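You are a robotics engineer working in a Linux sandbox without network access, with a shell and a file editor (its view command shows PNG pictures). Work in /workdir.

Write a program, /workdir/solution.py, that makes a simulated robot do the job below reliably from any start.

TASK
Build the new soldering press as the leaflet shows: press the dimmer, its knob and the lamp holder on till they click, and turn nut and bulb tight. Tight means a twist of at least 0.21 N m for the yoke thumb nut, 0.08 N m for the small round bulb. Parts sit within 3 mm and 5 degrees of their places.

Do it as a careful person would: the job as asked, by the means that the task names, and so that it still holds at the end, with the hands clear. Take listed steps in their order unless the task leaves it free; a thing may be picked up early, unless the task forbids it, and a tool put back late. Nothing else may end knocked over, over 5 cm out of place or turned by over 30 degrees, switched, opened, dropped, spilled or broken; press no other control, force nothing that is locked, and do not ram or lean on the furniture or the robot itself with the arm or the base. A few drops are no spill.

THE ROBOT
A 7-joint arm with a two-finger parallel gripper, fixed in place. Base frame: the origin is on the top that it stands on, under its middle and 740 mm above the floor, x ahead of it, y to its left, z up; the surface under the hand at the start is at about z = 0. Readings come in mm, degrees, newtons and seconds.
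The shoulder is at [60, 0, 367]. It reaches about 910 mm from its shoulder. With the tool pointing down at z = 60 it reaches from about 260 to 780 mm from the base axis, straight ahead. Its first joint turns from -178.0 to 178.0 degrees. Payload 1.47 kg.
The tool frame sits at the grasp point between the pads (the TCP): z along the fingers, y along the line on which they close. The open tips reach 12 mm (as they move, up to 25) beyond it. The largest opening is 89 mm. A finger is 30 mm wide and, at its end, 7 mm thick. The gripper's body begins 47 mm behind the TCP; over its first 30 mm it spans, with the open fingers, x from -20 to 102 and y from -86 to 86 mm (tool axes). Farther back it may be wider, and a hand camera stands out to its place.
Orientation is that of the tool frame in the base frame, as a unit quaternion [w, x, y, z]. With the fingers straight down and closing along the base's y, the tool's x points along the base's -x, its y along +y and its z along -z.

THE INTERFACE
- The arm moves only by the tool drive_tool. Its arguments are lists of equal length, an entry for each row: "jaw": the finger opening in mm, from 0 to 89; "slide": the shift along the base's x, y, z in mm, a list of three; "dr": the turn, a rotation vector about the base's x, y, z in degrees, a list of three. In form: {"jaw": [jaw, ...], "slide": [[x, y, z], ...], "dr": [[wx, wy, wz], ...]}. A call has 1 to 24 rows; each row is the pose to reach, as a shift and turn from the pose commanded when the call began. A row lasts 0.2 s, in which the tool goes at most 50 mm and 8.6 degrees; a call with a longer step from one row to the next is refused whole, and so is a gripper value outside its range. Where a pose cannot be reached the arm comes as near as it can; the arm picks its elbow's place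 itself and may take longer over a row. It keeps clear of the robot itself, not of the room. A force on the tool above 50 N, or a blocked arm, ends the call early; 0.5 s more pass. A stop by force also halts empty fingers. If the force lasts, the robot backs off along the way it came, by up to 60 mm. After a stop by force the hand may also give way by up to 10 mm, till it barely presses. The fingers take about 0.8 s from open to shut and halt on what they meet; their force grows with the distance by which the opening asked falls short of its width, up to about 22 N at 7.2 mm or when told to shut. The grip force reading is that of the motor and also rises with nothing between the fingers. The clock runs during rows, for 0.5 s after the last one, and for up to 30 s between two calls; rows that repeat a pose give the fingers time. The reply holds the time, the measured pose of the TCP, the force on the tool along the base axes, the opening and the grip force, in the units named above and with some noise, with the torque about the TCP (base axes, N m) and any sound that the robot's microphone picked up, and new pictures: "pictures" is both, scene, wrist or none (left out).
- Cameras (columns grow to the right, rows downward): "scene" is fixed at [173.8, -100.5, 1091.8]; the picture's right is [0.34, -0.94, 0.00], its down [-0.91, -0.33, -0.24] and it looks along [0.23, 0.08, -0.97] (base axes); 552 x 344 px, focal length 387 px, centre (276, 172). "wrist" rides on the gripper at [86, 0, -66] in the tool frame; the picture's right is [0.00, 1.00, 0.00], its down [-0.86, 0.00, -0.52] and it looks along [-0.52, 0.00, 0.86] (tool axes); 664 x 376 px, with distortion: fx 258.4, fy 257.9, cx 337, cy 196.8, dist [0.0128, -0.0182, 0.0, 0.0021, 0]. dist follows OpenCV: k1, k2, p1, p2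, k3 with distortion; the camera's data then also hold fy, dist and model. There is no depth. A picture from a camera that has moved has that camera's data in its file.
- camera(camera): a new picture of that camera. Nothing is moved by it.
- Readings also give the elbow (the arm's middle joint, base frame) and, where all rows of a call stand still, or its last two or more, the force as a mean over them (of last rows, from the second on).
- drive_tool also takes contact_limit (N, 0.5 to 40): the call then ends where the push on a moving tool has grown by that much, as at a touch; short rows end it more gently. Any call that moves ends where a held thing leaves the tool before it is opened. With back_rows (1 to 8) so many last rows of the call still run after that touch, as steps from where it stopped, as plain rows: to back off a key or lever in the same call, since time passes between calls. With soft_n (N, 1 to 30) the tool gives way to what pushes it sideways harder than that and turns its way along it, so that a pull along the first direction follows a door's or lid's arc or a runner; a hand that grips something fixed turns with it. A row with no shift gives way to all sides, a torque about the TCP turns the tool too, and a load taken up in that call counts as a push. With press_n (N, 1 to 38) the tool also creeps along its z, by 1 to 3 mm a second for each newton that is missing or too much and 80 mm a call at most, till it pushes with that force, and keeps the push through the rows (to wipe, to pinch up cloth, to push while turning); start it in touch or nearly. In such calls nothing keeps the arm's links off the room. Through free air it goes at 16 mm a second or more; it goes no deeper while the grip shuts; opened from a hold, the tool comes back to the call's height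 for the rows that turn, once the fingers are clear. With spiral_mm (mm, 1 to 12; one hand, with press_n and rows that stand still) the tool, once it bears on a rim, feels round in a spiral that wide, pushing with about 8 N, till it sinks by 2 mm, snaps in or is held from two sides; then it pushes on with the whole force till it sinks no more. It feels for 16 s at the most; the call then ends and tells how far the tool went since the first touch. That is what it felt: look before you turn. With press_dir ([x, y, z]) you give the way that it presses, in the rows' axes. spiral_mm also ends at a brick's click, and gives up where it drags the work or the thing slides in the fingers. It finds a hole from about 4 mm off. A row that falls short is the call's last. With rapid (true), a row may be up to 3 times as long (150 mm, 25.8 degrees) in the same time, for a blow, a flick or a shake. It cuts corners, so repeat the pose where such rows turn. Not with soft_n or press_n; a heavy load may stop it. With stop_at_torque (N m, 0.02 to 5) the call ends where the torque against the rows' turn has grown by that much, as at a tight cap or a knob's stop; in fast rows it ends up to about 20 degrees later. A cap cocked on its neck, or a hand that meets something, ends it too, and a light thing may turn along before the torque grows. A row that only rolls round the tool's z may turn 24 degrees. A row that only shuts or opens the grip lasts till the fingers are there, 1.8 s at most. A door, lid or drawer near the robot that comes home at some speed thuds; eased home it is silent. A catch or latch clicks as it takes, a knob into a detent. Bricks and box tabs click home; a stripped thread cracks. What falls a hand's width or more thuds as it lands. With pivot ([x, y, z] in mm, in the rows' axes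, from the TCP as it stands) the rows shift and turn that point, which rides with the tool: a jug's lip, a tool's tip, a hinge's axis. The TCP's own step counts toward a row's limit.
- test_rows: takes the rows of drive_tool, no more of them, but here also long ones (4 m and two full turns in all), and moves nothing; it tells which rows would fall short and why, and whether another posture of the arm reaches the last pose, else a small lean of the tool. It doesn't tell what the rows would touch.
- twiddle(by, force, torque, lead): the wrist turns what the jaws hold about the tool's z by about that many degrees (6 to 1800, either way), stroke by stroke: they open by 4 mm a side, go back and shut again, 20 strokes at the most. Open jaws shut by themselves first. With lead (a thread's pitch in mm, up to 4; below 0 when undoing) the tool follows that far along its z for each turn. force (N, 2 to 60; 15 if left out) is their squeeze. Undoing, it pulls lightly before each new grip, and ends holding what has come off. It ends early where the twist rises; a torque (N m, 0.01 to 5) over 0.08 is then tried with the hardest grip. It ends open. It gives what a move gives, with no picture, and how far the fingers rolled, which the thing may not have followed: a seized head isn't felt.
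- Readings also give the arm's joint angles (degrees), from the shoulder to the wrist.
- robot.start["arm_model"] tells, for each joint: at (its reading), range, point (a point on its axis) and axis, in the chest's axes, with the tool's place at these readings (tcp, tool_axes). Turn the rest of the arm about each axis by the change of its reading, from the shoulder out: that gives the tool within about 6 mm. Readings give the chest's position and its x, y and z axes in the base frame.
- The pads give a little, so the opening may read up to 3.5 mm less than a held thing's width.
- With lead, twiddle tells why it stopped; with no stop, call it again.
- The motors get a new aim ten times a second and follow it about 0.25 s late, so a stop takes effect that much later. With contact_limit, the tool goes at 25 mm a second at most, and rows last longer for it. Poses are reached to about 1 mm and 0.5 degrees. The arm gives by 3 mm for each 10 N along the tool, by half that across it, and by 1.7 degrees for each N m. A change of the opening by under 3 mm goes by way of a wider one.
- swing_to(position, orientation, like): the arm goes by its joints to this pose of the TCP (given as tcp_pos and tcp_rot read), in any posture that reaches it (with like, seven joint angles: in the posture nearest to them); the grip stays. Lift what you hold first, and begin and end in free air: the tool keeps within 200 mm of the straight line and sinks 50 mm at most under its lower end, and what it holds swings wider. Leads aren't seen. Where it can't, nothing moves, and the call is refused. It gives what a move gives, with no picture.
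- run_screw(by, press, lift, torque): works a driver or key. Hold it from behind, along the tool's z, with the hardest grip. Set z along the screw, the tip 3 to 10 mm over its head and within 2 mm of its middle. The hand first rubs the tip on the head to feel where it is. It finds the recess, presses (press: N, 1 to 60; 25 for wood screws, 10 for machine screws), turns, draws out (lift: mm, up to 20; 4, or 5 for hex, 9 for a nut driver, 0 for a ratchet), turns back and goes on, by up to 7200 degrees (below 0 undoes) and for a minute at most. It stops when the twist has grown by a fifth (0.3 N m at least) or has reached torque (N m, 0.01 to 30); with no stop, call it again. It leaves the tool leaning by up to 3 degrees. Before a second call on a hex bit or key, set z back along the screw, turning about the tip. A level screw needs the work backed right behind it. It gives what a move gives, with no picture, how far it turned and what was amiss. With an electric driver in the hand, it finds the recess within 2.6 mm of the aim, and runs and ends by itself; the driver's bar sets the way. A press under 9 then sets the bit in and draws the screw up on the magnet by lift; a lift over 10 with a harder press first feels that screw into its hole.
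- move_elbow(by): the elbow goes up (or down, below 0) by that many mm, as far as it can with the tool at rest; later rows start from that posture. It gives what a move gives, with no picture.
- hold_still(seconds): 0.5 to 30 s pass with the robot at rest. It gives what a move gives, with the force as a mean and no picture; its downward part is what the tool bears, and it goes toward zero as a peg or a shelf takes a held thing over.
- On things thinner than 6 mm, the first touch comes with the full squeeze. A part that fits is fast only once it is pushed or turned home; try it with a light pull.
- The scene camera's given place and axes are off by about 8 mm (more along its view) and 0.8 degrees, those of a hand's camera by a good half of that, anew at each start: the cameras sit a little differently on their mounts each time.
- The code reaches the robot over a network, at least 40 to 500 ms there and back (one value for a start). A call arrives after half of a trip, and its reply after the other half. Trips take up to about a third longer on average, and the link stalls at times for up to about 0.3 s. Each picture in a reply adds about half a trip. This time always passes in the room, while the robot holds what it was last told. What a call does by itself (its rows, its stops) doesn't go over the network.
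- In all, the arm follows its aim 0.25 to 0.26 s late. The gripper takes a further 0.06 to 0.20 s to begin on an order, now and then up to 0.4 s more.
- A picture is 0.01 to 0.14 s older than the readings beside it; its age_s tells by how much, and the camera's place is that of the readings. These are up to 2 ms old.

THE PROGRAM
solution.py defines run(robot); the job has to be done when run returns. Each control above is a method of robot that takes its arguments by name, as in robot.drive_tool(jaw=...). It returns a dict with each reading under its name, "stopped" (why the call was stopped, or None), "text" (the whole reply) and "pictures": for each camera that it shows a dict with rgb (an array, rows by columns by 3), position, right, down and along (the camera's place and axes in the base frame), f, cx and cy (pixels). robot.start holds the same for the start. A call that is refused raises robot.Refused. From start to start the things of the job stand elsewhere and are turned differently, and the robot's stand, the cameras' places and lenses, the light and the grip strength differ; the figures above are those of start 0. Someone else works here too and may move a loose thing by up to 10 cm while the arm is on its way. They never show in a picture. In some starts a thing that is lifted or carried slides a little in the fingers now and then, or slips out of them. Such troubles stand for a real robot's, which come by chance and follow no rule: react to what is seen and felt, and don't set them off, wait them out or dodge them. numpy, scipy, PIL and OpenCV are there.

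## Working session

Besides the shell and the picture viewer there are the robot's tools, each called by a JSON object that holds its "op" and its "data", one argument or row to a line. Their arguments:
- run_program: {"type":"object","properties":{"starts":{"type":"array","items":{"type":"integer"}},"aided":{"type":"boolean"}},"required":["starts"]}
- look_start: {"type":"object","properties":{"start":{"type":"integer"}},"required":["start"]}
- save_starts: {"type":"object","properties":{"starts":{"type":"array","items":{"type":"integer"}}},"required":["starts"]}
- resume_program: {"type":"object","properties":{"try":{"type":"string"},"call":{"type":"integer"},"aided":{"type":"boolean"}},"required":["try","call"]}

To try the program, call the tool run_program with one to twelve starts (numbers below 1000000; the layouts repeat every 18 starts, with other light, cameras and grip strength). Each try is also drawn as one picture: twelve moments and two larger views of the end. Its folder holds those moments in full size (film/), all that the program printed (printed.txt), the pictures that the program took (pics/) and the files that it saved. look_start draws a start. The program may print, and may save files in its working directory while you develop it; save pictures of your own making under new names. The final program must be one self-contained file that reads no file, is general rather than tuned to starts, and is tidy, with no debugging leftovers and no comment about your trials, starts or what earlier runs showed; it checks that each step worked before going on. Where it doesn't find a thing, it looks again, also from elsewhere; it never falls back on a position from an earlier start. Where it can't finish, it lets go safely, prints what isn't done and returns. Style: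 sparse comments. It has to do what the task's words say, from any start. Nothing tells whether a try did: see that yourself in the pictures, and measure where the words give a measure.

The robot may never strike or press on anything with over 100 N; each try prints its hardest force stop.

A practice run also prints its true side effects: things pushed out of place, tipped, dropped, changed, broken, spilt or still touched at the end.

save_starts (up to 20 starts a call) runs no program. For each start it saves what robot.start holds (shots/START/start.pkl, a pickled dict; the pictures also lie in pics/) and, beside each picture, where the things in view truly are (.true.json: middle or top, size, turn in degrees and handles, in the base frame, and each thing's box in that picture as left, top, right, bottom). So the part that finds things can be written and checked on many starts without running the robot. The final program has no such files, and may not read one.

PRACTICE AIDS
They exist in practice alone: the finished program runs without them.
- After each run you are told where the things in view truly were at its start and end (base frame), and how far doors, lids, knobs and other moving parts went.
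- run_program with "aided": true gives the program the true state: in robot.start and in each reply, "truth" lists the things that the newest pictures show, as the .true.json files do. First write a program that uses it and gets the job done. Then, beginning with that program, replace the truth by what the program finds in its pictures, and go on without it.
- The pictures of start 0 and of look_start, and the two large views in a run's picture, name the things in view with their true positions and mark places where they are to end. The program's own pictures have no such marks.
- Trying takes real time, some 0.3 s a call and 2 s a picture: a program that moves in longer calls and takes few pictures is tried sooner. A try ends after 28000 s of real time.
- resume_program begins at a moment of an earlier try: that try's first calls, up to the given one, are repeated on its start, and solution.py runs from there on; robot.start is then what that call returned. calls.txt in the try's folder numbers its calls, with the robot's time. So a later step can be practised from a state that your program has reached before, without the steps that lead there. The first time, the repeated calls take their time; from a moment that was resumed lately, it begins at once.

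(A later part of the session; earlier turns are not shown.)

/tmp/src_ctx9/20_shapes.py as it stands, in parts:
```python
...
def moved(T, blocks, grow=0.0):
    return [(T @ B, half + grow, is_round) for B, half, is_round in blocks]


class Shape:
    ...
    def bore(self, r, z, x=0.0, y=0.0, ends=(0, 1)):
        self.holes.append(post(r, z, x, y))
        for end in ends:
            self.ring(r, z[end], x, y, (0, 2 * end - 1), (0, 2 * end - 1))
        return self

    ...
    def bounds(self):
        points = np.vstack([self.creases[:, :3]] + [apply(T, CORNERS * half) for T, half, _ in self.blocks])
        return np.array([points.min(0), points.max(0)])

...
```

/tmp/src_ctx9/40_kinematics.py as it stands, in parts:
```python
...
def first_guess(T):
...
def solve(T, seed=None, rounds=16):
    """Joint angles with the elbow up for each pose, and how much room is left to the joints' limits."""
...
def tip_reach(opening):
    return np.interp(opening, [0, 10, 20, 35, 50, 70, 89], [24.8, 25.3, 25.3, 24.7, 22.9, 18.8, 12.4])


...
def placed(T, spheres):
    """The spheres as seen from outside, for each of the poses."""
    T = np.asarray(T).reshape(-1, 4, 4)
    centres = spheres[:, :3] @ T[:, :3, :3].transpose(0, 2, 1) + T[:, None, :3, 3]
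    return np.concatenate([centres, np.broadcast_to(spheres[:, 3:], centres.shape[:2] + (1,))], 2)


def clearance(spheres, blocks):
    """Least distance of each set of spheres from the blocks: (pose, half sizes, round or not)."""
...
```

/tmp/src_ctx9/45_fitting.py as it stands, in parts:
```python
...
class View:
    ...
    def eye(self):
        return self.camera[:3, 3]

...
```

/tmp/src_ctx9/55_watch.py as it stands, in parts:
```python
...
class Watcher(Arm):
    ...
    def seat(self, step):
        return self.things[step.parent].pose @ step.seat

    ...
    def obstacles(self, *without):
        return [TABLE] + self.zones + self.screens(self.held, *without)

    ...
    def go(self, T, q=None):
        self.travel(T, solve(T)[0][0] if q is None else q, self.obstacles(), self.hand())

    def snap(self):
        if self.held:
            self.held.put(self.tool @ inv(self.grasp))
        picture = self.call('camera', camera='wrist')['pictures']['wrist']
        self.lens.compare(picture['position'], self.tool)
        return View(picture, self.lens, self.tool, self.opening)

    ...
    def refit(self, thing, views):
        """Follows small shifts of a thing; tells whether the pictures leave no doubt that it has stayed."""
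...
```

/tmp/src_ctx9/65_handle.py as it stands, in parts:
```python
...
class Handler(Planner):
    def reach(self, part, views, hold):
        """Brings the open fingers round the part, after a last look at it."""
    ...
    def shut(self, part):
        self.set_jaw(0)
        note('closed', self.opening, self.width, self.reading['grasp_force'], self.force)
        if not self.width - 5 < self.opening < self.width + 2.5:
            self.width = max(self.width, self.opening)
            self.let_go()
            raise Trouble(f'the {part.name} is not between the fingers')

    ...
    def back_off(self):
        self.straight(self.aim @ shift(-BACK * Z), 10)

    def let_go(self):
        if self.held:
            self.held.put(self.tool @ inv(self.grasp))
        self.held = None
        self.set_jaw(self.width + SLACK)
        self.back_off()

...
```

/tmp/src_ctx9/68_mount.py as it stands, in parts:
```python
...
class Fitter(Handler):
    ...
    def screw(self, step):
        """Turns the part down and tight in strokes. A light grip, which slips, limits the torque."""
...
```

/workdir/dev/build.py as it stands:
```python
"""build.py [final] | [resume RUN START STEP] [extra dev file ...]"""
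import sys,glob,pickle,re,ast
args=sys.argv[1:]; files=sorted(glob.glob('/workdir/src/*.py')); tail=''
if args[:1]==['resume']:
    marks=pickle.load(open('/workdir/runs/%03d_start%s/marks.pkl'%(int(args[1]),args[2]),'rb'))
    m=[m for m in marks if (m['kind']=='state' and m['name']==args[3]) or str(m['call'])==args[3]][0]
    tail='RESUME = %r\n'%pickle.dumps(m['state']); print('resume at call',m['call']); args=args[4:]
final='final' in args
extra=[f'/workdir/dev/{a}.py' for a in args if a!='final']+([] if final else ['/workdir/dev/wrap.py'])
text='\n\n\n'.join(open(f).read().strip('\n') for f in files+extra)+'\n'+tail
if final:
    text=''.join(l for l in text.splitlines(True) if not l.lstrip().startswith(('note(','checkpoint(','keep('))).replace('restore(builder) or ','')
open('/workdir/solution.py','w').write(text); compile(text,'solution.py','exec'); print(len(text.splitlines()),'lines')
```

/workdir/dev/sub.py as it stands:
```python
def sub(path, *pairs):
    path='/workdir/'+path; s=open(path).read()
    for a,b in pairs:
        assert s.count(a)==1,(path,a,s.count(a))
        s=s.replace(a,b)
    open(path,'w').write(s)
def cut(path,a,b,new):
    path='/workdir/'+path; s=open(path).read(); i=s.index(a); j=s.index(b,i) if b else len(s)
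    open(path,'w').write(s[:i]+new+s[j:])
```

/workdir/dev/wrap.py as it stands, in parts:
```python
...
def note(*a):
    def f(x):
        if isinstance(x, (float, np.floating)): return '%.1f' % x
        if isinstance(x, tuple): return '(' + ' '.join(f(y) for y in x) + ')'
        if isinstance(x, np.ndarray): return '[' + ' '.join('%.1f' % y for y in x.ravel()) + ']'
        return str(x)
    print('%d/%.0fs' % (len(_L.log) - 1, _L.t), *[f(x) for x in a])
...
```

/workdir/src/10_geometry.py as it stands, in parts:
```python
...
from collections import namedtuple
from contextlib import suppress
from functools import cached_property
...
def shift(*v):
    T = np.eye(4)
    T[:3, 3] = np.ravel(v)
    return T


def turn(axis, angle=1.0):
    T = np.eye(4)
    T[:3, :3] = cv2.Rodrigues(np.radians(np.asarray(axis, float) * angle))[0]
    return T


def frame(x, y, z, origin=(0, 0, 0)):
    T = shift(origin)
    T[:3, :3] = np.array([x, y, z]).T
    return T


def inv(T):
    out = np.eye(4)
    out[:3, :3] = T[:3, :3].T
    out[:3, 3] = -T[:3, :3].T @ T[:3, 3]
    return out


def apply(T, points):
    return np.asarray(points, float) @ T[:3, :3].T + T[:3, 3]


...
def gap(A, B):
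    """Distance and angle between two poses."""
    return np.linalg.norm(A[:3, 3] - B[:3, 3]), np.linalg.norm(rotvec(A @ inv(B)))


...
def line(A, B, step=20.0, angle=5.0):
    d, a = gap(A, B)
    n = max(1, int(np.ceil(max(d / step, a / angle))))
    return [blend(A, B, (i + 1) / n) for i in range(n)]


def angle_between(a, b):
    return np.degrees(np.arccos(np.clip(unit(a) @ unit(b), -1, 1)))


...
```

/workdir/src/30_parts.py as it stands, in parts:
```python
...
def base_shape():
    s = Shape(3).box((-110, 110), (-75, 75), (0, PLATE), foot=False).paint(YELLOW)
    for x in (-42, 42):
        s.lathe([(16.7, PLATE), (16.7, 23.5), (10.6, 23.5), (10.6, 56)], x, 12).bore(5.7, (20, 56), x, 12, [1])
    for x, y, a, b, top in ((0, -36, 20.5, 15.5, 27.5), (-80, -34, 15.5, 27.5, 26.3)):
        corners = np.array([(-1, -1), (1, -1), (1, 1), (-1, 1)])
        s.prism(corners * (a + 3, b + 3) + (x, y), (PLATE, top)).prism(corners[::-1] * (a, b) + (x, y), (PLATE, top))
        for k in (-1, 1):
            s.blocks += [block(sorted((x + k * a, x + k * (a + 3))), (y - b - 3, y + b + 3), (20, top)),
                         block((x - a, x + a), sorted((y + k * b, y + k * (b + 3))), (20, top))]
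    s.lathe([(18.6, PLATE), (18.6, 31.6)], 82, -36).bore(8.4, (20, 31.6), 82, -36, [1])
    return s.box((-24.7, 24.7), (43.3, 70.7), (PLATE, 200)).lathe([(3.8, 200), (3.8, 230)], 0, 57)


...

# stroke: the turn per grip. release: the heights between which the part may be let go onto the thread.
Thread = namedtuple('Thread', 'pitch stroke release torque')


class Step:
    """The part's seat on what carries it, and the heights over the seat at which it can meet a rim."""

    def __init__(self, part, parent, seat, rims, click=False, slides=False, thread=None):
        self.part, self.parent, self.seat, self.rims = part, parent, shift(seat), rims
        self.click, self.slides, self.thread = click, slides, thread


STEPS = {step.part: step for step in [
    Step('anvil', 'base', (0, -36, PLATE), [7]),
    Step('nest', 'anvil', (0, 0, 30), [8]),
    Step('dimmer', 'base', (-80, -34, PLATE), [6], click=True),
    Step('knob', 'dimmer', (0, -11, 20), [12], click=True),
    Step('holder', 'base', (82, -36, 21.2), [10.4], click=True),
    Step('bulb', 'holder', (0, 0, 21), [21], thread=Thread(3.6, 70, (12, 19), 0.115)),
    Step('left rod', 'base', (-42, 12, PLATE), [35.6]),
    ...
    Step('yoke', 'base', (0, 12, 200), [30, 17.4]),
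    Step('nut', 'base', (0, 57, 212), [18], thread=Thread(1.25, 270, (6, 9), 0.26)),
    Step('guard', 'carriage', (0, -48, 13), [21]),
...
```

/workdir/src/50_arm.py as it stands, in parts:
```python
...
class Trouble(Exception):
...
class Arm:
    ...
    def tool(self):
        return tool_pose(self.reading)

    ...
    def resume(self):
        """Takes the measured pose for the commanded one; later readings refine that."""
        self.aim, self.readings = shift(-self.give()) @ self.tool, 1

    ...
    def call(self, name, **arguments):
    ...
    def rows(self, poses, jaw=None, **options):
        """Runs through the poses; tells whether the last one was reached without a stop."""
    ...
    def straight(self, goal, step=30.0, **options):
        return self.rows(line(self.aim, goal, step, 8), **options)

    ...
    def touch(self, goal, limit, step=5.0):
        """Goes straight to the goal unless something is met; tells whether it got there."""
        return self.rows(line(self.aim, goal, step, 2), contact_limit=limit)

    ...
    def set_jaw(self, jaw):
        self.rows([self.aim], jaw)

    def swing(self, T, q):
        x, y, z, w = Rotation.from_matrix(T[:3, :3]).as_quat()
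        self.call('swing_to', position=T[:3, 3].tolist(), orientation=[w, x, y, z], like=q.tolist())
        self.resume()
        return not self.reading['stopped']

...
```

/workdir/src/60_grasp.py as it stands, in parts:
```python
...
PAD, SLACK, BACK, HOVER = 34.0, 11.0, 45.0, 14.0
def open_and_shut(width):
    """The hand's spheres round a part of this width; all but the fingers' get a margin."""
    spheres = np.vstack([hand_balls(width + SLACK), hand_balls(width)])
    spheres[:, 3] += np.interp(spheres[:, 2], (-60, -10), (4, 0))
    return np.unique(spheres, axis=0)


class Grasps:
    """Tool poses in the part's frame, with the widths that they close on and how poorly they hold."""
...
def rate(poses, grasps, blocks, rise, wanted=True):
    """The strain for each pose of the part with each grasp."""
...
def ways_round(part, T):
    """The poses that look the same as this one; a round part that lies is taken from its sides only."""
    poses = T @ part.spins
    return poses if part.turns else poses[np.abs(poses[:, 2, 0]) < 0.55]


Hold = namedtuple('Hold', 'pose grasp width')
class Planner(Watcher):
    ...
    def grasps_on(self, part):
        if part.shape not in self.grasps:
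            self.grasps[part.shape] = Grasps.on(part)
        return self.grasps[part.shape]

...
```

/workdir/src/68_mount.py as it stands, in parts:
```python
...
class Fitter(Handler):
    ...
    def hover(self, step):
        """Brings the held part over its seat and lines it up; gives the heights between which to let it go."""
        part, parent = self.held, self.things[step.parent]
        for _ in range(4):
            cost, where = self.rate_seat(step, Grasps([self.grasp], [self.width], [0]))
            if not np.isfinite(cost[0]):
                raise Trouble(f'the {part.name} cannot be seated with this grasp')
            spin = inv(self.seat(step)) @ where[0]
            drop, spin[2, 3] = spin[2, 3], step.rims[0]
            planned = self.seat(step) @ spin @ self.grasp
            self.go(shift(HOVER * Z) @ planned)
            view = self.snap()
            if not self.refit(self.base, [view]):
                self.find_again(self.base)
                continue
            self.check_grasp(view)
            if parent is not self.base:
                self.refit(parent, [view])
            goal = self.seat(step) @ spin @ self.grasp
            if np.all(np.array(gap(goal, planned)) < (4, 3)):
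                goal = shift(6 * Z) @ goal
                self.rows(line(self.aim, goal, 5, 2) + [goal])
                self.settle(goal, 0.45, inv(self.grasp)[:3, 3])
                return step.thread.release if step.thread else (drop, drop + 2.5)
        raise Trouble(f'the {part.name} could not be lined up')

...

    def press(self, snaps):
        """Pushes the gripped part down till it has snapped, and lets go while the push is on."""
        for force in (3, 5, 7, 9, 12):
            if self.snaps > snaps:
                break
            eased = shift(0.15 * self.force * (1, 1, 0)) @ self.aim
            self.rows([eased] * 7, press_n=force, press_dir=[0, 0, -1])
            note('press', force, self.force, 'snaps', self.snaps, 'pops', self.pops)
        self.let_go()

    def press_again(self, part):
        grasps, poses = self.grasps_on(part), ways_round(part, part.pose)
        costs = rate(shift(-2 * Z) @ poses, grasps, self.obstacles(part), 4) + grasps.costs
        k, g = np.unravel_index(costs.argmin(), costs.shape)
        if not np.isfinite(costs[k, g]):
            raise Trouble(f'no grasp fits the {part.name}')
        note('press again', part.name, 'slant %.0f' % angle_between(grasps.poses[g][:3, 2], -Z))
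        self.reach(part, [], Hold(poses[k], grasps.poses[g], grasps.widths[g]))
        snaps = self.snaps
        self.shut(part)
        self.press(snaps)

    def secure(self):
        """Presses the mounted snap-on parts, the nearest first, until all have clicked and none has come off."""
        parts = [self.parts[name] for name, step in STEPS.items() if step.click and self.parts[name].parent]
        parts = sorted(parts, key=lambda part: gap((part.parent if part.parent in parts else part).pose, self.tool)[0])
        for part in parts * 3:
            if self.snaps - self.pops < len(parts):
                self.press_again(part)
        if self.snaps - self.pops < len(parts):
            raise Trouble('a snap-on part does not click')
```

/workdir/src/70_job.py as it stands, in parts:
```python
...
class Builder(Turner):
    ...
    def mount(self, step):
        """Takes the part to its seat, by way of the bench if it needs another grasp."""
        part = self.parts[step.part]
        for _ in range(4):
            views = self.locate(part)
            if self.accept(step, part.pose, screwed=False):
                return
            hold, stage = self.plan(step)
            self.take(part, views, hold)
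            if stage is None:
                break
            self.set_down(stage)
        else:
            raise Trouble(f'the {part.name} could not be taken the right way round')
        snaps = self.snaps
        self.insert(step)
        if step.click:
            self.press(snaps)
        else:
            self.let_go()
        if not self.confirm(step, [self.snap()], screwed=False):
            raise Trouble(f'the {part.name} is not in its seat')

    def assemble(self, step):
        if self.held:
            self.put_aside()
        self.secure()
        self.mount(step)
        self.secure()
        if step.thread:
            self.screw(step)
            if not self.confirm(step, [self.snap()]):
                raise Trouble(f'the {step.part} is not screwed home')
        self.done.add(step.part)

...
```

View /workdir/v/a.png

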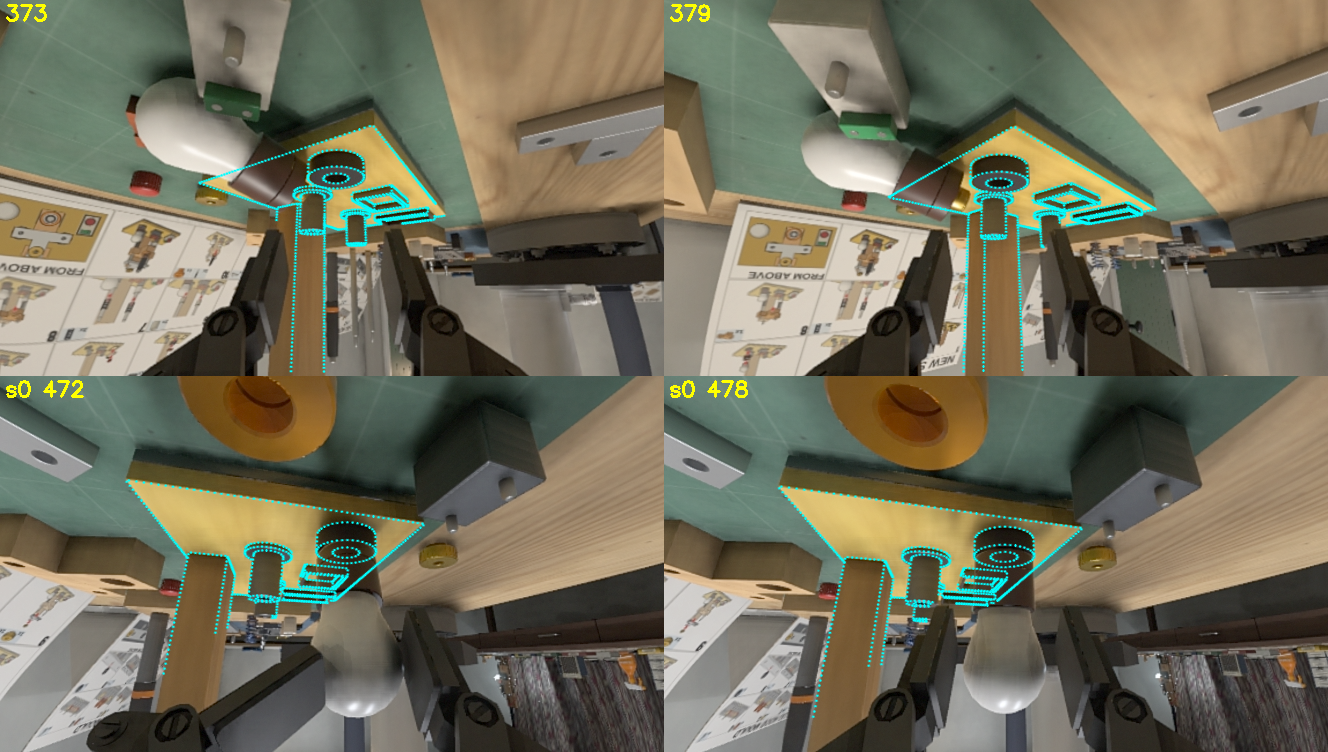

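```bash
cd /workdir
cat > src/69_screw.py <<'E'
# ---------------------------------------------------------------- screwing

WRIST = np.eye(7)[6]
JAW_STEP = 1.3


class Spindle:
    """The tool's poses round a thread's axis, by the angle of the wrist. The wrist is free from first to last."""

    def __init__(self, pose, joints, free):
        self.pose, self.joints = pose, joints
        self.first, self.last = max(np.split(free, np.flatnonzero(np.diff(free) > 5) + 1), key=len)[[0, -1]]
        self.middle = (self.first + self.last) / 2
        self.felt = np.zeros(3)

    def at(self, angle, rise=0.0):
        return shift(self.felt + rise * Z) @ self.pose @ turn(Z, angle), self.joints + angle * WRIST


class Turner(Fitter):
    def spindle(self, step):
        """Finds the thread's axis. Pictures at opposite rolls cancel the errors of the camera's mount."""
        part = self.parts[step.part]
        _, self.width, centre, half = part.grips[0]
        T = frame(Y, X, -Z, apply(self.seat(step), (centre[2] - (half[2] or 8) + tip_reach(self.width)) * Z))
        T = T @ turn(Z, -first_guess(T[None])[0, 6])
        angles = np.arange(-165, 166, 5)
        poses = np.array([T @ turn(Z, a) for a in angles])
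        room = np.min([clearance(placed(shift(up * Z) @ poses, open_and_shut(self.width)), self.obstacles(part))
                       for up in (0, BACK / 2, BACK)], 0)
        free = angles[room > 2.5]
        pairs = [(a, a + 180) for a in free if a + 180 in free]
        if not pairs:
            raise Trouble(f'there is no room to turn the {step.part}')
        spindle, spots = Spindle(T, solve(T)[0][0], free), []
        self.set_jaw(self.width + SLACK)
        for angle in sorted(pairs[len(pairs) // 2], key=lambda a: abs(a - self.joints[6])):
            self.go(*spindle.at(angle, BACK))
            if not self.refit(self.base, [self.snap()]):
                raise Trouble('the base has moved')
            spots.append(apply(self.base.pose, STEPS.get(step.parent, step).seat[:3, 3]))
        T[:2, 3] = np.mean(spots, 0)[:2]
        note('spindle', spindle.first, spindle.last, spots[0] - spots[1])
        return spindle

    @contextmanager
    def straddling(self, spindle, angle):
        """The open fingers are round the threaded part at the start, and clear of it afterwards."""
        self.go(*spindle.at(angle, BACK))
        try:
            if not self.touch(spindle.at(angle)[0], 4):
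                raise Trouble('the fingers met something at the thread')
            yield
        finally:
            self.let_go()

    def land(self, spindle, angle, rise=0.0):
        """Rolls the open hand to this angle, again if it comes to rest off the axis."""
        self.set_jaw(self.width + SLACK)
        for k in range(6):
            goal, joints = spindle.at(angle + k % 2 * 2, rise)
            self.swing(goal, joints)
            if np.all(np.abs((inv(self.tool) @ goal)[:2, 3]) < (0.6, 0.25)):
                break
        note('landed', k + 1, (inv(self.tool) @ goal)[:3, 3])

    def feel(self, spindle):
        """The pinched part pulls the hand onto its axis along the closing line."""
        y = self.tool[:3, 1]
        spindle.felt += 0.6 * y * np.clip(y @ (self.tool - spindle.at(0)[0])[:3, 3] + y @ self.force / 8, -1, 1)
        note('  felt', 'y %.2f side %.2f' % (y @ (self.tool - spindle.at(0)[0])[:3, 3], y @ self.force), 'x %.2f' % (self.tool[:3, 0] @ (self.tool - spindle.at(0)[0])[:3, 3]), 'grip', self.reading['grasp_force'], self.opening, 'felt*10', spindle.felt * 10, 'M %.2f' % self.reading['ft_torque'][2])

    def pinch(self, force):
        for steps in np.arange(np.ceil(force / 3), 6):
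            self.rows([self.aim] * 3, self.width - JAW_STEP * steps)
            if self.reading['grasp_force'] > force:
                return
        raise Trouble('there is nothing between the fingers')

    def stroke(self, spindle, angle, force, pitch):
        """Turns by the wrist joint alone, which wobbles least; gives the angle turned."""
        angle, pops = min(angle, spindle.last - spindle.first), self.pops
        sink = angle * pitch / 720
        self.land(spindle, spindle.middle - angle / 2, sink)
        self.pinch(force)
        if self.pops == pops:
            self.feel(spindle)
            start = self.joints[6]
            self.swing(*spindle.at(spindle.middle + angle / 2, -sink))
        if self.pops > pops:
            return 0
        self.feel(spindle)
        return self.joints[6] - start

    def nip(self, spindle, force):
        """A short turn, in which the pads slip on a tight part; gives the twist."""
        self.land(spindle, spindle.middle - 6)
        self.pinch(force)
        self.feel(spindle)
        self.rows([self.aim @ turn(Z, angle) for angle in range(1, 13)])
        note('nip', 'M %.2f' % self.reading['ft_torque'][2], self.reading['grasp_force'], self.force, (inv(self.tool) @ spindle.at(0)[0])[:3, 3])
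        return self.reading['ft_torque'][2]

    def screw_bulb(self, step):
        """A slight push on the bulb unclips the holder, so the grip is light; its slipping also limits the twist."""
        pitch, torque = step.thread
        left, light, firm, felt = 830, 1.2, 5.2, np.zeros(3)
        for _ in range(10):
            self.secure()
            spindle, pops = self.spindle(step), self.pops
            spindle.felt = felt
            with self.straddling(spindle, spindle.first if left > 0 else spindle.middle):
                for _ in range(10):
                    if left > 0:
                        left -= self.stroke(spindle, left + 40, light, pitch)
                    else:
                        twist = self.nip(spindle, firm)
                        if self.pops == pops and twist > torque:
                            return
                        if self.pops == pops:
                            left, light, firm = 200 * (twist < torque / 2), 4, 6.5
                    if self.pops > pops:
                        break
        raise Trouble('the bulb does not come tight')

    def screw_nut(self, step):
        pitch, torque = step.thread
        spindle = self.spindle(step)
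        with self.straddling(spindle, spindle.middle):
            for _ in range(6):
                stop = self.call('twiddle', by=1800, force=15, torque=torque, lead=pitch)['stopped']
                self.resume()
                if stop:
                    break
        if 'rose to the torque' not in (stop or ''):
            raise Trouble(f'the nut does not come tight: {stop}')
E
cat > /tmp/e.py <<'E'
exec(open('/workdir/dev/sub.py').read())
sub('src/10_geometry.py',('from contextlib import suppress','from contextlib import contextmanager, suppress'))
sub('src/30_parts.py',
("""# stroke: the turn per grip. release: the heights between which the part may be let go onto the thread.
Thread = namedtuple('Thread', 'pitch stroke release torque')
""","""Thread = namedtuple('Thread', 'pitch torque')
"""),
('''    """The part's seat on what carries it, and the heights over the seat at which it can meet a rim."""

    def __init__(self, part, parent, seat, rims, click=False, slides=False, thread=None):
        self.part, self.parent, self.seat, self.rims = part, parent, shift(seat), rims
        self.click, self.slides, self.thread = click, slides, thread
''','''    """The part's seat on what carries it; the heights over it of the rims on the way, and those for letting go."""

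    def __init__(self, part, parent, seat, rims, release=(0, 2.5), click=False, slides=False, thread=None):
        self.part, self.parent, self.seat, self.rims = part, parent, shift(seat), rims
        self.release, self.click, self.slides, self.thread = np.array(release), click, slides, thread
'''),
("(0, -11, 20), [12], click=True","(0, -11, 20), [12], (5, 7.5), click=True"),
("'base', (82, -36, 21.2), [10.4]","'base', (82.2, -35.8, 21.2), [10.4]"),
("(18.6, 31.6)], 82, -36).bore(8.4, (20, 31.6), 82, -36, [1])","(18.6, 31.6)], 82.2, -35.8).bore(8.4, (20, 31.6), 82.2, -35.8, [1])"),
("[21], thread=Thread(3.6, 70, (12, 19), 0.115))","[21], (12, 19), thread=Thread(3.6, 0.1))"),
("[18], thread=Thread(1.25, 270, (6, 9), 0.26))","[18], (6, 9), thread=Thread(1.25, 0.28))"))
sub('src/68_mount.py',("return step.thread.release if step.thread else (drop, drop + 2.5)","return drop + step.release"))
cut('src/68_mount.py','    def press(self, snaps):','    def secure(self):','''    def press(self, snaps):
        """Pushes down, harder bit by bit, till a snap is heard."""
        for force in (3, 5, 7, 9, 12):
            if self.snaps > snaps:
                break
            eased = shift(0.15 * self.force * (1, 1, 0)) @ self.aim
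            self.rows([eased] * 7, press_n=force, press_dir=[0, 0, -1])
            note('press', force, self.force, 'snaps', self.snaps, 'pops', self.pops)

    def press_knob(self):
        """Presses with the shut fingertips: a grip on the knob would lever the dimmer off."""
        knob = self.parts['knob']
        grasp = frame(Y, X, -Z, (knob.shape.bounds[1, 2] + tip_reach(0)) * Z)
        poses = self.seat(STEPS['knob']) @ knob.spins
        costs = rate(poses, Grasps([grasp], [0], [0]), self.obstacles(knob), 10)[:, 0]
        if not np.isfinite(costs.min()):
            raise Trouble('the knob is out of reach')
        T = poses[np.argmin(costs + [gap(pose @ grasp, self.tool)[1] / 90 for pose in poses])] @ grasp
        snaps = self.snaps
        self.set_jaw(0)
        self.go(shift(25 * Z) @ T)
        self.straight(shift(8 * Z) @ T)
        if not self.touch(shift(-4 * Z) @ T, 2, 1.3):
            note('tips at', self.tool[:3, 3] - T[:3, 3], self.force)
            self.press(snaps)
        self.back_off()
        self.set_jaw(40)

    def press_again(self, part):
        if part.name == 'knob':
            return self.press_knob()
        grasps, poses = self.grasps_on(part), ways_round(part, part.pose)
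        riders = [b for rider in self.parts.values() if rider.parent is part for b in rider.blocks]
        for margin in (6, 3, 0):
            blocks = self.obstacles(part) + moved(np.eye(4), riders, margin)
            costs = rate(shift(-2 * Z) @ poses, grasps, blocks, 4) + grasps.costs
            if np.isfinite(costs.min()):
                break
        else:
            raise Trouble(f'no grasp fits the {part.name}')
        k, g = np.unravel_index(costs.argmin(), costs.shape)
        note('press again', part.name, 'margin', margin, 'slant %.0f' % angle_between(grasps.poses[g][:3, 2], -Z))
        self.reach(part, [], Hold(poses[k], grasps.poses[g], grasps.widths[g]))
        snaps = self.snaps
        self.shut(part)
        self.press(snaps)
        self.let_go()

''')
sub('src/70_job.py',
("""        if step.click:
            self.press(snaps)
        else:
            self.let_go()
""","""        if step.click and step.part != 'knob':
            self.press(snaps)
        self.let_go()
        if step.part == 'knob':
            self.press_knob()
"""),
("""            self.screw(step)
""","""            (self.screw_bulb if step.part == 'bulb' else self.screw_nut)(step)
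"""))
E
python /tmp/e.py
cat > dev/exp7.py <<'E'
SKIP = ['anvil', 'nest', 'left rod', 'right rod', 'left spacer', 'right spacer', 'left spring', 'right spring', 'carriage', 'yoke', 'nut', 'guard', 'iron']
_sb = Turner.screw_bulb
def _screw_bulb(self, step):
    _sb(self, step); note('BULB DONE')
    sp = self.spindle(step)
    for k in range(3):
        self.secure()
        with self.straddling(sp, sp.middle):
            pops = self.pops
            for j in range(2):
                if self.pops == pops: self.nip(sp, 5.2)
            if self.pops == pops and k == 0: self.stroke(sp, 270, 1.2, 3.6)
            if self.pops == pops and k == 1: self.stroke(sp, 270, 4, 3.6)
    self.secure()
Turner.screw_bulb = _screw_bulb
E
python dev/build.py exp7 skip; grep -n "def moved" -A8 src/20_shapes.py
```

```text
2220 lines
15:def moved(T, blocks, grow=0.0):
16-    return [(T @ B, half + grow, is_round) for B, half, is_round in blocks]
17-
18-
19-class Shape:
20-    """Edges and outlines to look for in pictures, and the blocks that make up the body."""
21-
22-    def __init__(self, pitch=2.5, cover=1.0):
23-        self.pitch = pitch
```

```bash
cd /workdir; sed -i 's/^        self.secure()\n        with/X/' dev/exp7.py; python - <<'E'
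exec(open('/workdir/dev/sub.py').read())
sub('dev/exp7.py',("        self.secure()\n        with","        self.secure(); self.width = 44.6; self.set_jaw(55.6)\n        with"))
E
python dev/build.py exp7 skip
```

```text
2220 lines
```

{"op": "run_program", "data": {
  "starts": [4,16,0,7,13,2]
}}

```text
start 4: the program ran to its end; ended at 1204 s after 707 calls; force stops 0; side effects: none; picture: runs/027_start4/film.png
truly, at the start (base frame, mm): pegged anvil middle [54.0, -653.0, 19.0], turned -169.0 degrees; plug nest middle [256.0, -552.0, 6.0], turned -149.0 degrees; guide rod middle [331.0, -104.0, 103.0], turned -83.0 degrees; nylon spacer middle [207.0, -120.0, 43.0], turned -83.0 degrees; return spring middle [266.0, -112.0, 50.0], turned -83.0 degrees; guide rod middle [338.0, -159.0, 103.0], turned -83.0 degrees; nylon spacer middle [214.0, -175.0, 43.0], turned -83.0 degrees; return spring middle [273.0, -168.0, 50.0], turned -83.0 degrees; pine carriage middle [390.0, -320.0, 17.0], turned -139.0 degrees; top yoke middle [20.0, -396.0, 6.0], turned 0.0 degrees; heat guard middle [192.0, -675.0, 16.0], turned 174.0 degrees; press iron middle [408.0, -122.0, 138.0], turned -83.0 degrees; yoke thumb nut middle [346.0, -462.0, 8.0], turned -19.0 degrees; dimmer unit middle [174.0, -567.0, 16.0], turned -49.0 degrees; heat knob middle [366.0, -515.0, 9.0], turned -62.0 degrees; plug-in lamp holder middle [110.0, -481.0, 21.0], turned -91.0 degrees
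truly, at the end (base frame, mm): pegged anvil middle [54.0, -653.0, 19.0], turned -169.0 degrees; plug nest middle [256.0, -552.0, 6.0], turned -149.0 degrees; guide rod middle [331.0, -104.0, 103.0], turned -83.0 degrees; nylon spacer middle [207.0, -120.0, 43.0], turned -83.0 degrees; return spring middle [266.0, -112.0, 50.0], turned -83.0 degrees; guide rod middle [338.0, -159.0, 103.0], turned -83.0 degrees; nylon spacer middle [214.0, -175.0, 43.0], turned -83.0 degrees; return spring middle [273.0, -168.0, 50.0], turned -83.0 degrees; pine carriage middle [390.0, -320.0, 17.0], turned -139.0 degrees; top yoke middle [20.0, -396.0, 6.0], turned 0.0 degrees; heat guard middle [192.0, -675.0, 16.0], turned 174.0 degrees; press iron middle [408.0, -122.0, 138.0], turned -83.0 degrees; yoke thumb nut middle [346.0, -462.0, 8.0], turned -19.0 degrees; dimmer unit middle [186.0, -315.0, 36.0], turned -90.0 degrees; heat knob middle [175.0, -315.0, 49.0], turned 86.0 degrees; plug-in lamp holder middle [184.0, -477.0, 43.0], turned 21.0 degrees
wall 816 cpu 143 calls 708
, right rod, left spacer, right spacer, left spring, right spring, carriage, yoke, nut, guard, iron

start 16: the program ran to its end; ended at 1155 s after 738 calls; force stops 0; side effects: none; picture: runs/027_start16/film.png
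truly, at the start (base frame, mm): pegged anvil middle [372.0, -73.0, 19.0], turned 12.0 degrees; plug nest middle [462.0, -464.0, 6.0], turned -108.0 degrees; guide rod middle [742.0, -264.0, 103.0], turned -179.0 degrees; nylon spacer middle [738.0, -139.0, 43.0], turned -179.0 degrees; return spring middle [740.0, -199.0, 50.0], turned -179.0 degrees; guide rod middle [686.0, -265.0, 103.0], turned -179.0 degrees; nylon spacer middle [683.0, -140.0, 43.0], turned -179.0 degrees; return spring middle [684.0, -200.0, 50.0], turned -179.0 degrees; pine carriage middle [568.0, -430.0, 17.0], turned 85.0 degrees; top yoke middle [380.0, -431.0, 6.0], turned -87.0 degrees; heat guard middle [271.0, -51.0, 16.0], turned 60.0 degrees; press iron middle [716.0, -340.0, 138.0], turned -179.0 degrees; yoke thumb nut middle [298.0, -467.0, 8.0], turned 69.0 degrees; dimmer unit middle [129.0, -549.0, 16.0], turned -19.0 degrees; heat knob middle [281.0, -382.0, 9.0], turned 105.0 degrees; plug-in lamp holder middle [134.0, -399.0, 21.0], turned 49.0 degrees
truly, at the end (base frame, mm): pegged anvil middle [372.0, -73.0, 19.0], turned 12.0 degrees; plug nest middle [462.0, -464.0, 6.0], turned -108.0 degrees; guide rod middle [742.0, -264.0, 103.0], turned -179.0 degrees; nylon spacer middle [738.0, -139.0, 43.0], turned -179.0 degrees; return spring middle [740.0, -199.0, 50.0], turned -179.0 degrees; guide rod middle [686.0, -265.0, 103.0], turned -179.0 degrees; nylon spacer middle [683.0, -140.0, 43.0], turned -179.0 degrees; return spring middle [684.0, -200.0, 50.0], turned -179.0 degrees; pine carriage middle [568.0, -430.0, 17.0], turned 85.0 degrees; top yoke middle [380.0, -431.0, 6.0], turned -87.0 degrees; heat guard middle [271.0, -51.0, 16.0], turned 60.0 degrees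; press iron middle [716.0, -340.0, 138.0], turned -179.0 degrees; yoke thumb nut middle [298.0, -467.0, 8.0], turned 69.0 degrees; dimmer unit middle [535.0, -236.0, 36.0], turned -180.0 degrees; heat knob middle [535.0, -225.0, 49.0], turned -107.0 degrees; plug-in lamp holder middle [373.0, -234.0, 43.0], turned 87.0 degrees
wall 824 cpu 157 calls 739
, right rod, left spacer, right spacer, left spring, right spring, carriage, yoke, nut, guard, iron

start 0: the program ran to its end; ended at 1160 s after 719 calls; force stops 0; side effects: none; picture: runs/027_start0/film.png
truly, at the start (base frame, mm): pegged anvil middle [452.0, -175.0, 19.0], turned -51.0 degrees; plug nest middle [540.0, -206.0, 6.0], turned 63.0 degrees; guide rod middle [284.0, 242.0, 103.0], turned -47.0 degrees; nylon spacer middle [193.0, 156.0, 43.0], turned -47.0 degrees; return spring middle [237.0, 197.0, 50.0], turned -47.0 degrees; guide rod middle [322.0, 201.0, 103.0], turned -47.0 degrees; nylon spacer middle [231.0, 115.0, 43.0], turned -47.0 degrees; return spring middle [275.0, 156.0, 50.0], turned -47.0 degrees; pine carriage middle [487.0, 119.0, 17.0], turned -34.0 degrees; top yoke middle [598.0, 5.0, 6.0], turned -6.0 degrees; heat guard middle [530.0, -129.0, 16.0], turned -160.0 degrees; press iron middle [357.0, 273.0, 138.0], turned -47.0 degrees; yoke thumb nut middle [341.0, -141.0, 8.0], turned -97.0 degrees; dimmer unit middle [441.0, -282.0, 16.0], turned 96.0 degrees; heat knob middle [396.0, 178.0, 9.0], turned -141.0 degrees; plug-in lamp holder middle [535.0, -265.0, 21.0], turned -106.0 degrees
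truly, at the end (base frame, mm): pegged anvil middle [452.0, -175.0, 19.0], turned -51.0 degrees; plug nest middle [540.0, -206.0, 6.0], turned 63.0 degrees; guide rod middle [284.0, 242.0, 103.0], turned -47.0 degrees; nylon spacer middle [193.0, 156.0, 43.0], turned -47.0 degrees; return spring middle [237.0, 197.0, 50.0], turned -47.0 degrees; guide rod middle [322.0, 201.0, 103.0], turned -47.0 degrees; nylon spacer middle [231.0, 115.0, 43.0], turned -47.0 degrees; return spring middle [275.0, 156.0, 50.0], turned -47.0 degrees; pine carriage middle [487.0, 119.0, 17.0], turned -34.0 degrees; top yoke middle [598.0, 5.0, 6.0], turned -6.0 degrees; heat guard middle [530.0, -129.0, 16.0], turned -160.0 degrees; press iron middle [357.0, 273.0, 138.0], turned -47.0 degrees; yoke thumb nut middle [341.0, -141.0, 8.0], turned -97.0 degrees; dimmer unit middle [319.0, 15.0, 36.0], turned -45.0 degrees; heat knob middle [311.0, 7.0, 49.0], turned -154.0 degrees; plug-in lamp holder middle [431.0, -101.0, 43.0], turned 110.0 degrees
wall 827 cpu 150 calls 720
, right rod, left spacer, right spacer, left spring, right spring, carriage, yoke, nut, guard, iron

start 7: the program ran to its end; ended at 1190 s after 634 calls; force stops 0; side effects: none; picture: runs/027_start7/film.png
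truly, at the start (base frame, mm): pegged anvil middle [599.0, 78.0, 19.0], turned 145.0 degrees; plug nest middle [293.0, 167.0, 6.0], turned -110.0 degrees; guide rod middle [713.0, 379.0, 103.0], turned -141.0 degrees; nylon spacer middle [635.0, 477.0, 43.0], turned -141.0 degrees; return spring middle [672.0, 430.0, 50.0], turned -141.0 degrees; guide rod middle [669.0, 344.0, 103.0], turned -141.0 degrees; nylon spacer middle [591.0, 442.0, 43.0], turned -141.0 degrees; return spring middle [629.0, 395.0, 50.0], turned -141.0 degrees; pine carriage middle [666.0, 156.0, 17.0], turned -139.0 degrees; top yoke middle [372.0, 338.0, 6.0], turned 23.0 degrees; heat guard middle [209.0, 188.0, 16.0], turned 102.0 degrees; press iron middle [738.0, 303.0, 138.0], turned -141.0 degrees; yoke thumb nut middle [341.0, 75.0, 8.0], turned -148.0 degrees; dimmer unit middle [453.0, 11.0, 16.0], turned -100.0 degrees; heat knob middle [544.0, -18.0, 9.0], turned -79.0 degrees; plug-in lamp holder middle [526.0, 49.0, 21.0], turned 131.0 degrees
truly, at the end (base frame, mm): pegged anvil middle [599.0, 78.0, 19.0], turned 145.0 degrees; plug nest middle [293.0, 167.0, 6.0], turned -110.0 degrees; guide rod middle [713.0, 379.0, 103.0], turned -141.0 degrees; nylon spacer middle [635.0, 477.0, 43.0], turned -141.0 degrees; return spring middle [672.0, 430.0, 50.0], turned -141.0 degrees; guide rod middle [669.0, 344.0, 103.0], turned -141.0 degrees; nylon spacer middle [591.0, 442.0, 43.0], turned -141.0 degrees; return spring middle [629.0, 395.0, 50.0], turned -141.0 degrees; pine carriage middle [666.0, 156.0, 17.0], turned -139.0 degrees; top yoke middle [372.0, 338.0, 6.0], turned 23.0 degrees; heat guard middle [209.0, 188.0, 16.0], turned 102.0 degrees; press iron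 middle [738.0, 303.0, 138.0], turned -141.0 degrees; yoke thumb nut middle [341.0, 75.0, 8.0], turned -148.0 degrees; dimmer unit middle [545.0, 282.0, 36.0], turned -135.0 degrees; heat knob middle [537.0, 290.0, 49.0], turned 146.0 degrees; plug-in lamp holder middle [429.0, 169.0, 43.0], turned -94.0 degrees
wall 795 cpu 148 calls 635
, right rod, left spacer, right spacer, left spring, right spring, carriage, yoke, nut, guard, iron

start 13: the program ran to its end; ended at 1202 s after 662 calls; force stops 0; side effects: none; picture: runs/027_start13/film.png
truly, at the start (base frame, mm): pegged anvil middle [426.0, 257.0, 19.0], turned -158.0 degrees; plug nest middle [442.0, -81.0, 6.0], turned -148.0 degrees; guide rod middle [758.0, 274.0, 103.0], turned -138.0 degrees; nylon spacer middle [674.0, 367.0, 43.0], turned -138.0 degrees; return spring middle [714.0, 322.0, 50.0], turned -138.0 degrees; guide rod middle [717.0, 237.0, 103.0], turned -138.0 degrees; nylon spacer middle [633.0, 329.0, 43.0], turned -138.0 degrees; return spring middle [673.0, 285.0, 50.0], turned -138.0 degrees; pine carriage middle [680.0, 72.0, 17.0], turned -60.0 degrees; top yoke middle [581.0, -76.0, 6.0], turned -123.0 degrees; heat guard middle [256.0, 68.0, 16.0], turned -147.0 degrees; press iron middle [788.0, 200.0, 138.0], turned -138.0 degrees; yoke thumb nut middle [333.0, 130.0, 8.0], turned -44.0 degrees; dimmer unit middle [390.0, -24.0, 16.0], turned 84.0 degrees; heat knob middle [514.0, -156.0, 9.0], turned 27.0 degrees; plug-in lamp holder middle [276.0, -36.0, 21.0], turned -158.0 degrees
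truly, at the end (base frame, mm): pegged anvil middle [426.0, 257.0, 19.0], turned -158.0 degrees; plug nest middle [442.0, -81.0, 6.0], turned -148.0 degrees; guide rod middle [758.0, 274.0, 103.0], turned -138.0 degrees; nylon spacer middle [674.0, 367.0, 43.0], turned -138.0 degrees; return spring middle [714.0, 322.0, 50.0], turned -138.0 degrees; guide rod middle [717.0, 237.0, 103.0], turned -138.0 degrees; nylon spacer middle [633.0, 329.0, 43.0], turned -138.0 degrees; return spring middle [673.0, 285.0, 50.0], turned -138.0 degrees; pine carriage middle [680.0, 72.0, 17.0], turned -60.0 degrees; top yoke middle [581.0, -76.0, 6.0], turned -123.0 degrees; heat guard middle [256.0, 68.0, 16.0], turned -147.0 degrees; press iron middle [788.0, 200.0, 138.0], turned -138.0 degrees; yoke thumb nut middle [333.0, 130.0, 8.0], turned -44.0 degrees; dimmer unit middle [545.0, 211.0, 36.0], turned -135.0 degrees; heat knob middle [537.0, 219.0, 49.0], turned -34.0 degrees; plug-in lamp holder middle [429.0, 98.0, 43.0], turned -110.0 degrees
wall 797 cpu 143 calls 663
, right rod, left spacer, right spacer, left spring, right spring, carriage, yoke, nut, guard, iron

start 2: the program ran to its end; ended at 599 s after 400 calls; force stops 0; side effects: none; picture: runs/027_start2/film.png
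truly, at the start (base frame, mm): pegged anvil middle [397.0, -322.0, 19.0], turned -158.0 degrees; plug nest middle [612.0, -61.0, 6.0], turned -101.0 degrees; guide rod middle [313.0, 201.0, 103.0], turned -54.0 degrees; nylon spacer middle [211.0, 128.0, 43.0], turned -54.0 degrees; return spring middle [260.0, 163.0, 50.0], turned -54.0 degrees; guide rod middle [346.0, 156.0, 103.0], turned -54.0 degrees; nylon spacer middle [244.0, 83.0, 43.0], turned -54.0 degrees; return spring middle [293.0, 118.0, 50.0], turned -54.0 degrees; pine carriage middle [492.0, 127.0, 17.0], turned -154.0 degrees; top yoke middle [276.0, -161.0, 6.0], turned 137.0 degrees; heat guard middle [619.0, -145.0, 16.0], turned 142.0 degrees; press iron middle [390.0, 222.0, 138.0], turned -54.0 degrees; yoke thumb nut middle [613.0, -269.0, 8.0], turned -81.0 degrees; dimmer unit middle [638.0, 22.0, 16.0], turned 120.0 degrees; heat knob middle [827.0, -36.0, 9.0], turned -44.0 degrees; plug-in lamp holder middle [855.0, -90.0, 18.0], turned -153.0 degrees
truly, at the end (base frame, mm): pegged anvil middle [397.0, -322.0, 19.0], turned -158.0 degrees; plug nest middle [612.0, -61.0, 6.0], turned -101.0 degrees; guide rod middle [313.0, 201.0, 103.0], turned -54.0 degrees; nylon spacer middle [211.0, 128.0, 43.0], turned -54.0 degrees; return spring middle [260.0, 163.0, 50.0], turned -54.0 degrees; guide rod middle [346.0, 156.0, 103.0], turned -54.0 degrees; nylon spacer middle [244.0, 83.0, 43.0], turned -54.0 degrees; return spring middle [293.0, 118.0, 50.0], turned -54.0 degrees; pine carriage middle [492.0, 127.0, 17.0], turned -154.0 degrees; top yoke middle [276.0, -161.0, 6.0], turned 137.0 degrees; heat guard middle [619.0, -145.0, 16.0], turned 142.0 degrees; press iron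 middle [390.0, 222.0, 138.0], turned -54.0 degrees; yoke thumb nut middle [613.0, -269.0, 8.0], turned -81.0 degrees; dimmer unit middle [354.0, -21.0, 36.0], turned -45.0 degrees; heat knob middle [346.0, -29.0, 49.0], turned -1.0 degrees; plug-in lamp holder middle [467.0, -137.0, 43.0], turned -55.0 degrees
wall 505 cpu 95 calls 401
, right rod, left spacer, right spacer, left spring, right spring, carriage, yoke, nut, guard, iron
```

```bash
cd /workdir; grep -cE "HEARD pop" runs/027_start*/notes.txt; grep -E "TROUBLE|BULB DONE" runs/027_start*/notes.txt; sed -n '/===== bulb/,$p' runs/027_start16/notes.txt | grep -vE "refit|before|closed|press [0-9]" | cut -c1-170 | head -130
```

```text
runs/027_start0/notes.txt:16
runs/027_start13/notes.txt:12
runs/027_start16/notes.txt:15
runs/027_start2/notes.txt:0
runs/027_start4/notes.txt:14
runs/027_start7/notes.txt:13
runs/027_start0/notes.txt:TROUBLE bulb: the bulb is no longer there
runs/027_start0/notes.txt:TROUBLE bulb: the bulb does not come tight
runs/027_start0/notes.txt:TROUBLE step time guard bulb
runs/027_start13/notes.txt:TROUBLE bulb: the bulb does not come tight
runs/027_start13/notes.txt:TROUBLE step time guard bulb
runs/027_start16/notes.txt:TROUBLE bulb: the bulb does not come tight
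runs/027_start16/notes.txt:TROUBLE step time guard bulb
runs/027_start2/notes.txt:TROUBLE bulb: the bulb is not in its seat
runs/027_start2/notes.txt:TROUBLE bulb: no grasp fits the bulb
runs/027_start2/notes.txt:TROUBLE bulb: no grasp fits the bulb
runs/027_start4/notes.txt:TROUBLE bulb: the bulb does not come tight
runs/027_start4/notes.txt:TROUBLE step time guard bulb
runs/027_start7/notes.txt:TROUBLE bulb: the bulb does not come tight
runs/027_start7/notes.txt:TROUBLE step time guard bulb
161/239s ===== bulb
167/244s close bulb 2 score 1.06 support 0.59 n 166 (1.7 2.0) [1.0 0.3]
167/244s plan bulb slant 10 hold 4.0 take 0.5 ahead 0.1  [0.0 1.8 61.7]
179/258s held bulb 0.31 [0.2 0.2 0.2]
184/265s in hand bulb n 89 0.36 [0.1 0.2 0.2] -0.0 0.37 [0.0 0.2 0.3] -0.0 0.36 [0.0 0.2 0.2] -1.2 
184/265s held bulb 0.37 [0.0 0.2 0.3]
186/269s   at [0.3 0.7 15.0] F [-0.3 0.0 -0.3] touch
193/277s seated? bulb score 0.89 support 0.63 n 159 [-0.0 -0.2 7.4] tilt 1.2
202/289s spindle -165 -5 [1.1 0.2 0.0]
212/305s landed 5 [0.0 -0.1 0.4]
213/307s   felt y 0.05 side 0.46 x -0.02 grip 1.9 44.5 felt*10 [1.3 1.0 0.0] M -0.03
214/310s HEARD pop in swing_to
216/313s press again holder margin 0 slant 40
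226/330s HEARD snap in drive_tool
237/345s spindle -165 -5 [1.3 -0.4 0.0]
248/361s landed 6 [0.1 0.5 0.2]
249/363s   felt y -0.17 side 0.60 x -0.16 grip 1.9 44.9 felt*10 [0.2 0.2 0.0] M 0.04
250/367s   felt y -0.02 side -0.67 x -0.05 grip 1.8 44.9 felt*10 [1.0 1.5 -0.0] M 0.00
257/376s landed 6 [-0.2 0.4 -0.2]
258/377s   felt y -0.09 side 0.76 x 0.11 grip 2.0 45.0 felt*10 [1.1 1.6 -0.0] M 0.01
259/381s   felt y 0.06 side -0.46 x -0.36 grip 1.9 45.0 felt*10 [1.1 1.6 -0.0] M 0.00
266/390s landed 6 [0.3 0.9 -0.3]
267/391s   felt y -0.26 side 0.94 x -0.24 grip 1.9 44.4 felt*10 [-0.6 0.3 -0.0] M 0.00
268/395s   felt y 0.03 side -1.41 x -0.20 grip 2.0 44.4 felt*10 [0.6 2.2 -0.0] M 0.01
270/400s landed 1 [0.1 0.2 0.2]
271/401s   felt y -0.05 side 0.07 x -0.19 grip 1.5 44.4 felt*10 [0.0 1.8 -0.0] M 0.01
272/405s HEARD pop in swing_to
274/408s press again holder margin 0 slant 40
285/424s HEARD snap in drive_tool
296/438s spindle -165 -5 [1.4 -0.2 0.0]
302/451s landed 1 [0.1 0.1 0.3]
303/452s   felt y 0.01 side 0.22 x -0.03 grip 2.9 44.5 felt*10 [0.4 2.1 -0.0] M 0.04
304/456s HEARD pop in swing_to
306/458s press again holder margin 0 slant 40
315/475s HEARD snap in drive_tool
326/490s spindle -165 -5 [-1.5 0.4 -0.1]
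331/498s landed 1 [0.1 0.0 -0.4]
332/499s   felt y 0.10 side -0.74 x 0.53 grip 2.4 44.4 felt*10 [0.5 2.1 -0.0] M -0.06
333/503s HEARD pop in swing_to
335/506s press again holder margin 0 slant 40
345/522s HEARD snap in drive_tool
356/537s spindle -165 -5 [-1.5 -0.1 -0.2]
366/548s landed 6 [0.1 0.5 -0.4]
367/550s   felt y -0.10 side 0.22 x -0.23 grip 2.2 44.6 felt*10 [-0.4 1.5 -0.0] M 0.01
368/554s HEARD pop in swing_to
370/556s press again holder margin 0 slant 40
382/576s HEARD snap in drive_tool
393/592s spindle -165 -5 [1.2 0.3 0.1]
404/608s landed 6 [0.1 -0.5 -0.1]
405/609s   felt y 0.16 side -0.34 x -0.07 grip 1.8 44.6 felt*10 [1.0 2.5 -0.0] M -0.01
406/613s HEARD pop in swing_to
408/616s press again holder margin 0 slant 40
416/632s HEARD snap in drive_tool
427/647s spindle -165 -5 [1.4 0.1 0.1]
433/660s landed 1 [0.3 -0.0 -0.5]
434/661s   felt y -0.09 side -0.18 x -0.16 grip 1.7 44.9 felt*10 [-0.3 1.5 -0.0] M 0.02
435/665s HEARD pop in swing_to
437/668s press again holder margin 0 slant 40
447/687s HEARD snap in drive_tool
458/702s spindle -165 -5 [1.5 -0.0 0.0]
465/715s landed 2 [-0.1 -0.1 -0.1]
466/717s   felt y 0.06 side -0.32 x 0.05 grip 1.9 44.9 felt*10 [0.1 1.8 -0.0] M 0.00
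467/721s HEARD pop in swing_to
469/723s press again holder margin 0 slant 40
483/744s HEARD snap in drive_tool
494/759s spindle -165 -5 [1.4 0.0 0.1]
501/772s landed 2 [0.1 0.1 -0.5]
502/774s   felt y 0.03 side 0.02 x -0.26 grip 2.0 44.8 felt*10 [0.5 2.1 -0.0] M -0.02
503/777s HEARD pop in swing_to
505/780s press again holder margin 0 slant 40
515/798s HEARD snap in drive_tool
526/813s spindle -165 -5 [1.7 0.2 0.1]
532/826s landed 1 [0.4 0.2 -0.4]
533/827s   felt y -0.09 side 0.40 x -0.51 grip 2.0 44.5 felt*10 [-0.0 1.7 -0.0] M -0.03
534/831s HEARD pop in swing_to
TROUBLE bulb: the bulb does not come tight
536/833s ===== bulb
536/833s press again holder margin 0 slant 40
546/850s HEARD snap in drive_tool
556/861s close bulb 2 score 1.02 support 0.61 n 172 (7.2 0.8) [1.0 43.0]
564/871s spindle -165 -5 [1.4 -0.1 0.1]
575/887s landed 6 [0.1 0.3 -0.5]
576/888s HEARD pop in drive_tool
578/891s press again holder margin 0 slant 40
587/910s HEARD snap in drive_tool
598/926s spindle -165 -5 [1.1 -0.1 0.1]
609/943s landed 6 [0.1 -0.5 -0.2]
610/945s   felt y 0.11 side 0.03 x -0.02 grip 2.3 45.1 felt*10 [1.4 1.0 0.0] M 0.01
611/949s HEARD pop in swing_to
613/952s press again holder margin 0 slant 40
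623/969s HEARD snap in drive_tool
634/984s spindle -165 -5 [-1.6 0.3 -0.1]
639/991s landed 1 [0.4 0.1 -0.7]
640/993s   felt y -0.04 side -0.14 x -0.36 grip 2.3 44.9 felt*10 [0.8 0.5 0.0] M 0.02
641/997s HEARD pop in swing_to
643/999s press again holder margin 0 slant 40
651/1012s HEARD snap in drive_tool
662/1026s spindle -165 -5 [1.2 -0.1 0.1]
668/1039s landed 1 [0.1 0.1 -0.1]
669/1041s   felt y -0.01 side 0.26 x -0.26 grip 2.7 44.8 felt*10 [1.0 0.7 0.0] M 0.01
670/1044s HEARD pop in swing_to
672/1047s press again holder margin 0 slant 40
681/1066s HEARD snap in drive_tool
693/1084s spindle -165 -5 [-1.1 0.3 -0.1]
698/1092s landed 1 [0.4 -0.2 0.3]
699/1093s   felt y 0.03 side -0.34 x -0.38 grip 2.4 44.3 felt*10 [0.9 0.6 0.0] M 0.01
700/1097s HEARD pop in swing_to
702/1100s press again holder margin 0 slant 60
712/1120s HEARD snap in drive_tool
723/1136s spindle -165 -5 [-1.0 0.2 0.0]
TROUBLE step time guard bulb
736/1152s seated? knob score 1.08 support 0.68 n 276 [0.3 0.4 1.5] tilt 1.0
736/1152s seated? holder score 0.65 support 0.57 n 185 [1.3 0.1 2.1] tilt 1.5
Not done: anvil, nest, bulb, left rod, right rod, left spacer, right spacer, left spring, right spring, carriage, yoke, nut, guard, iron
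```

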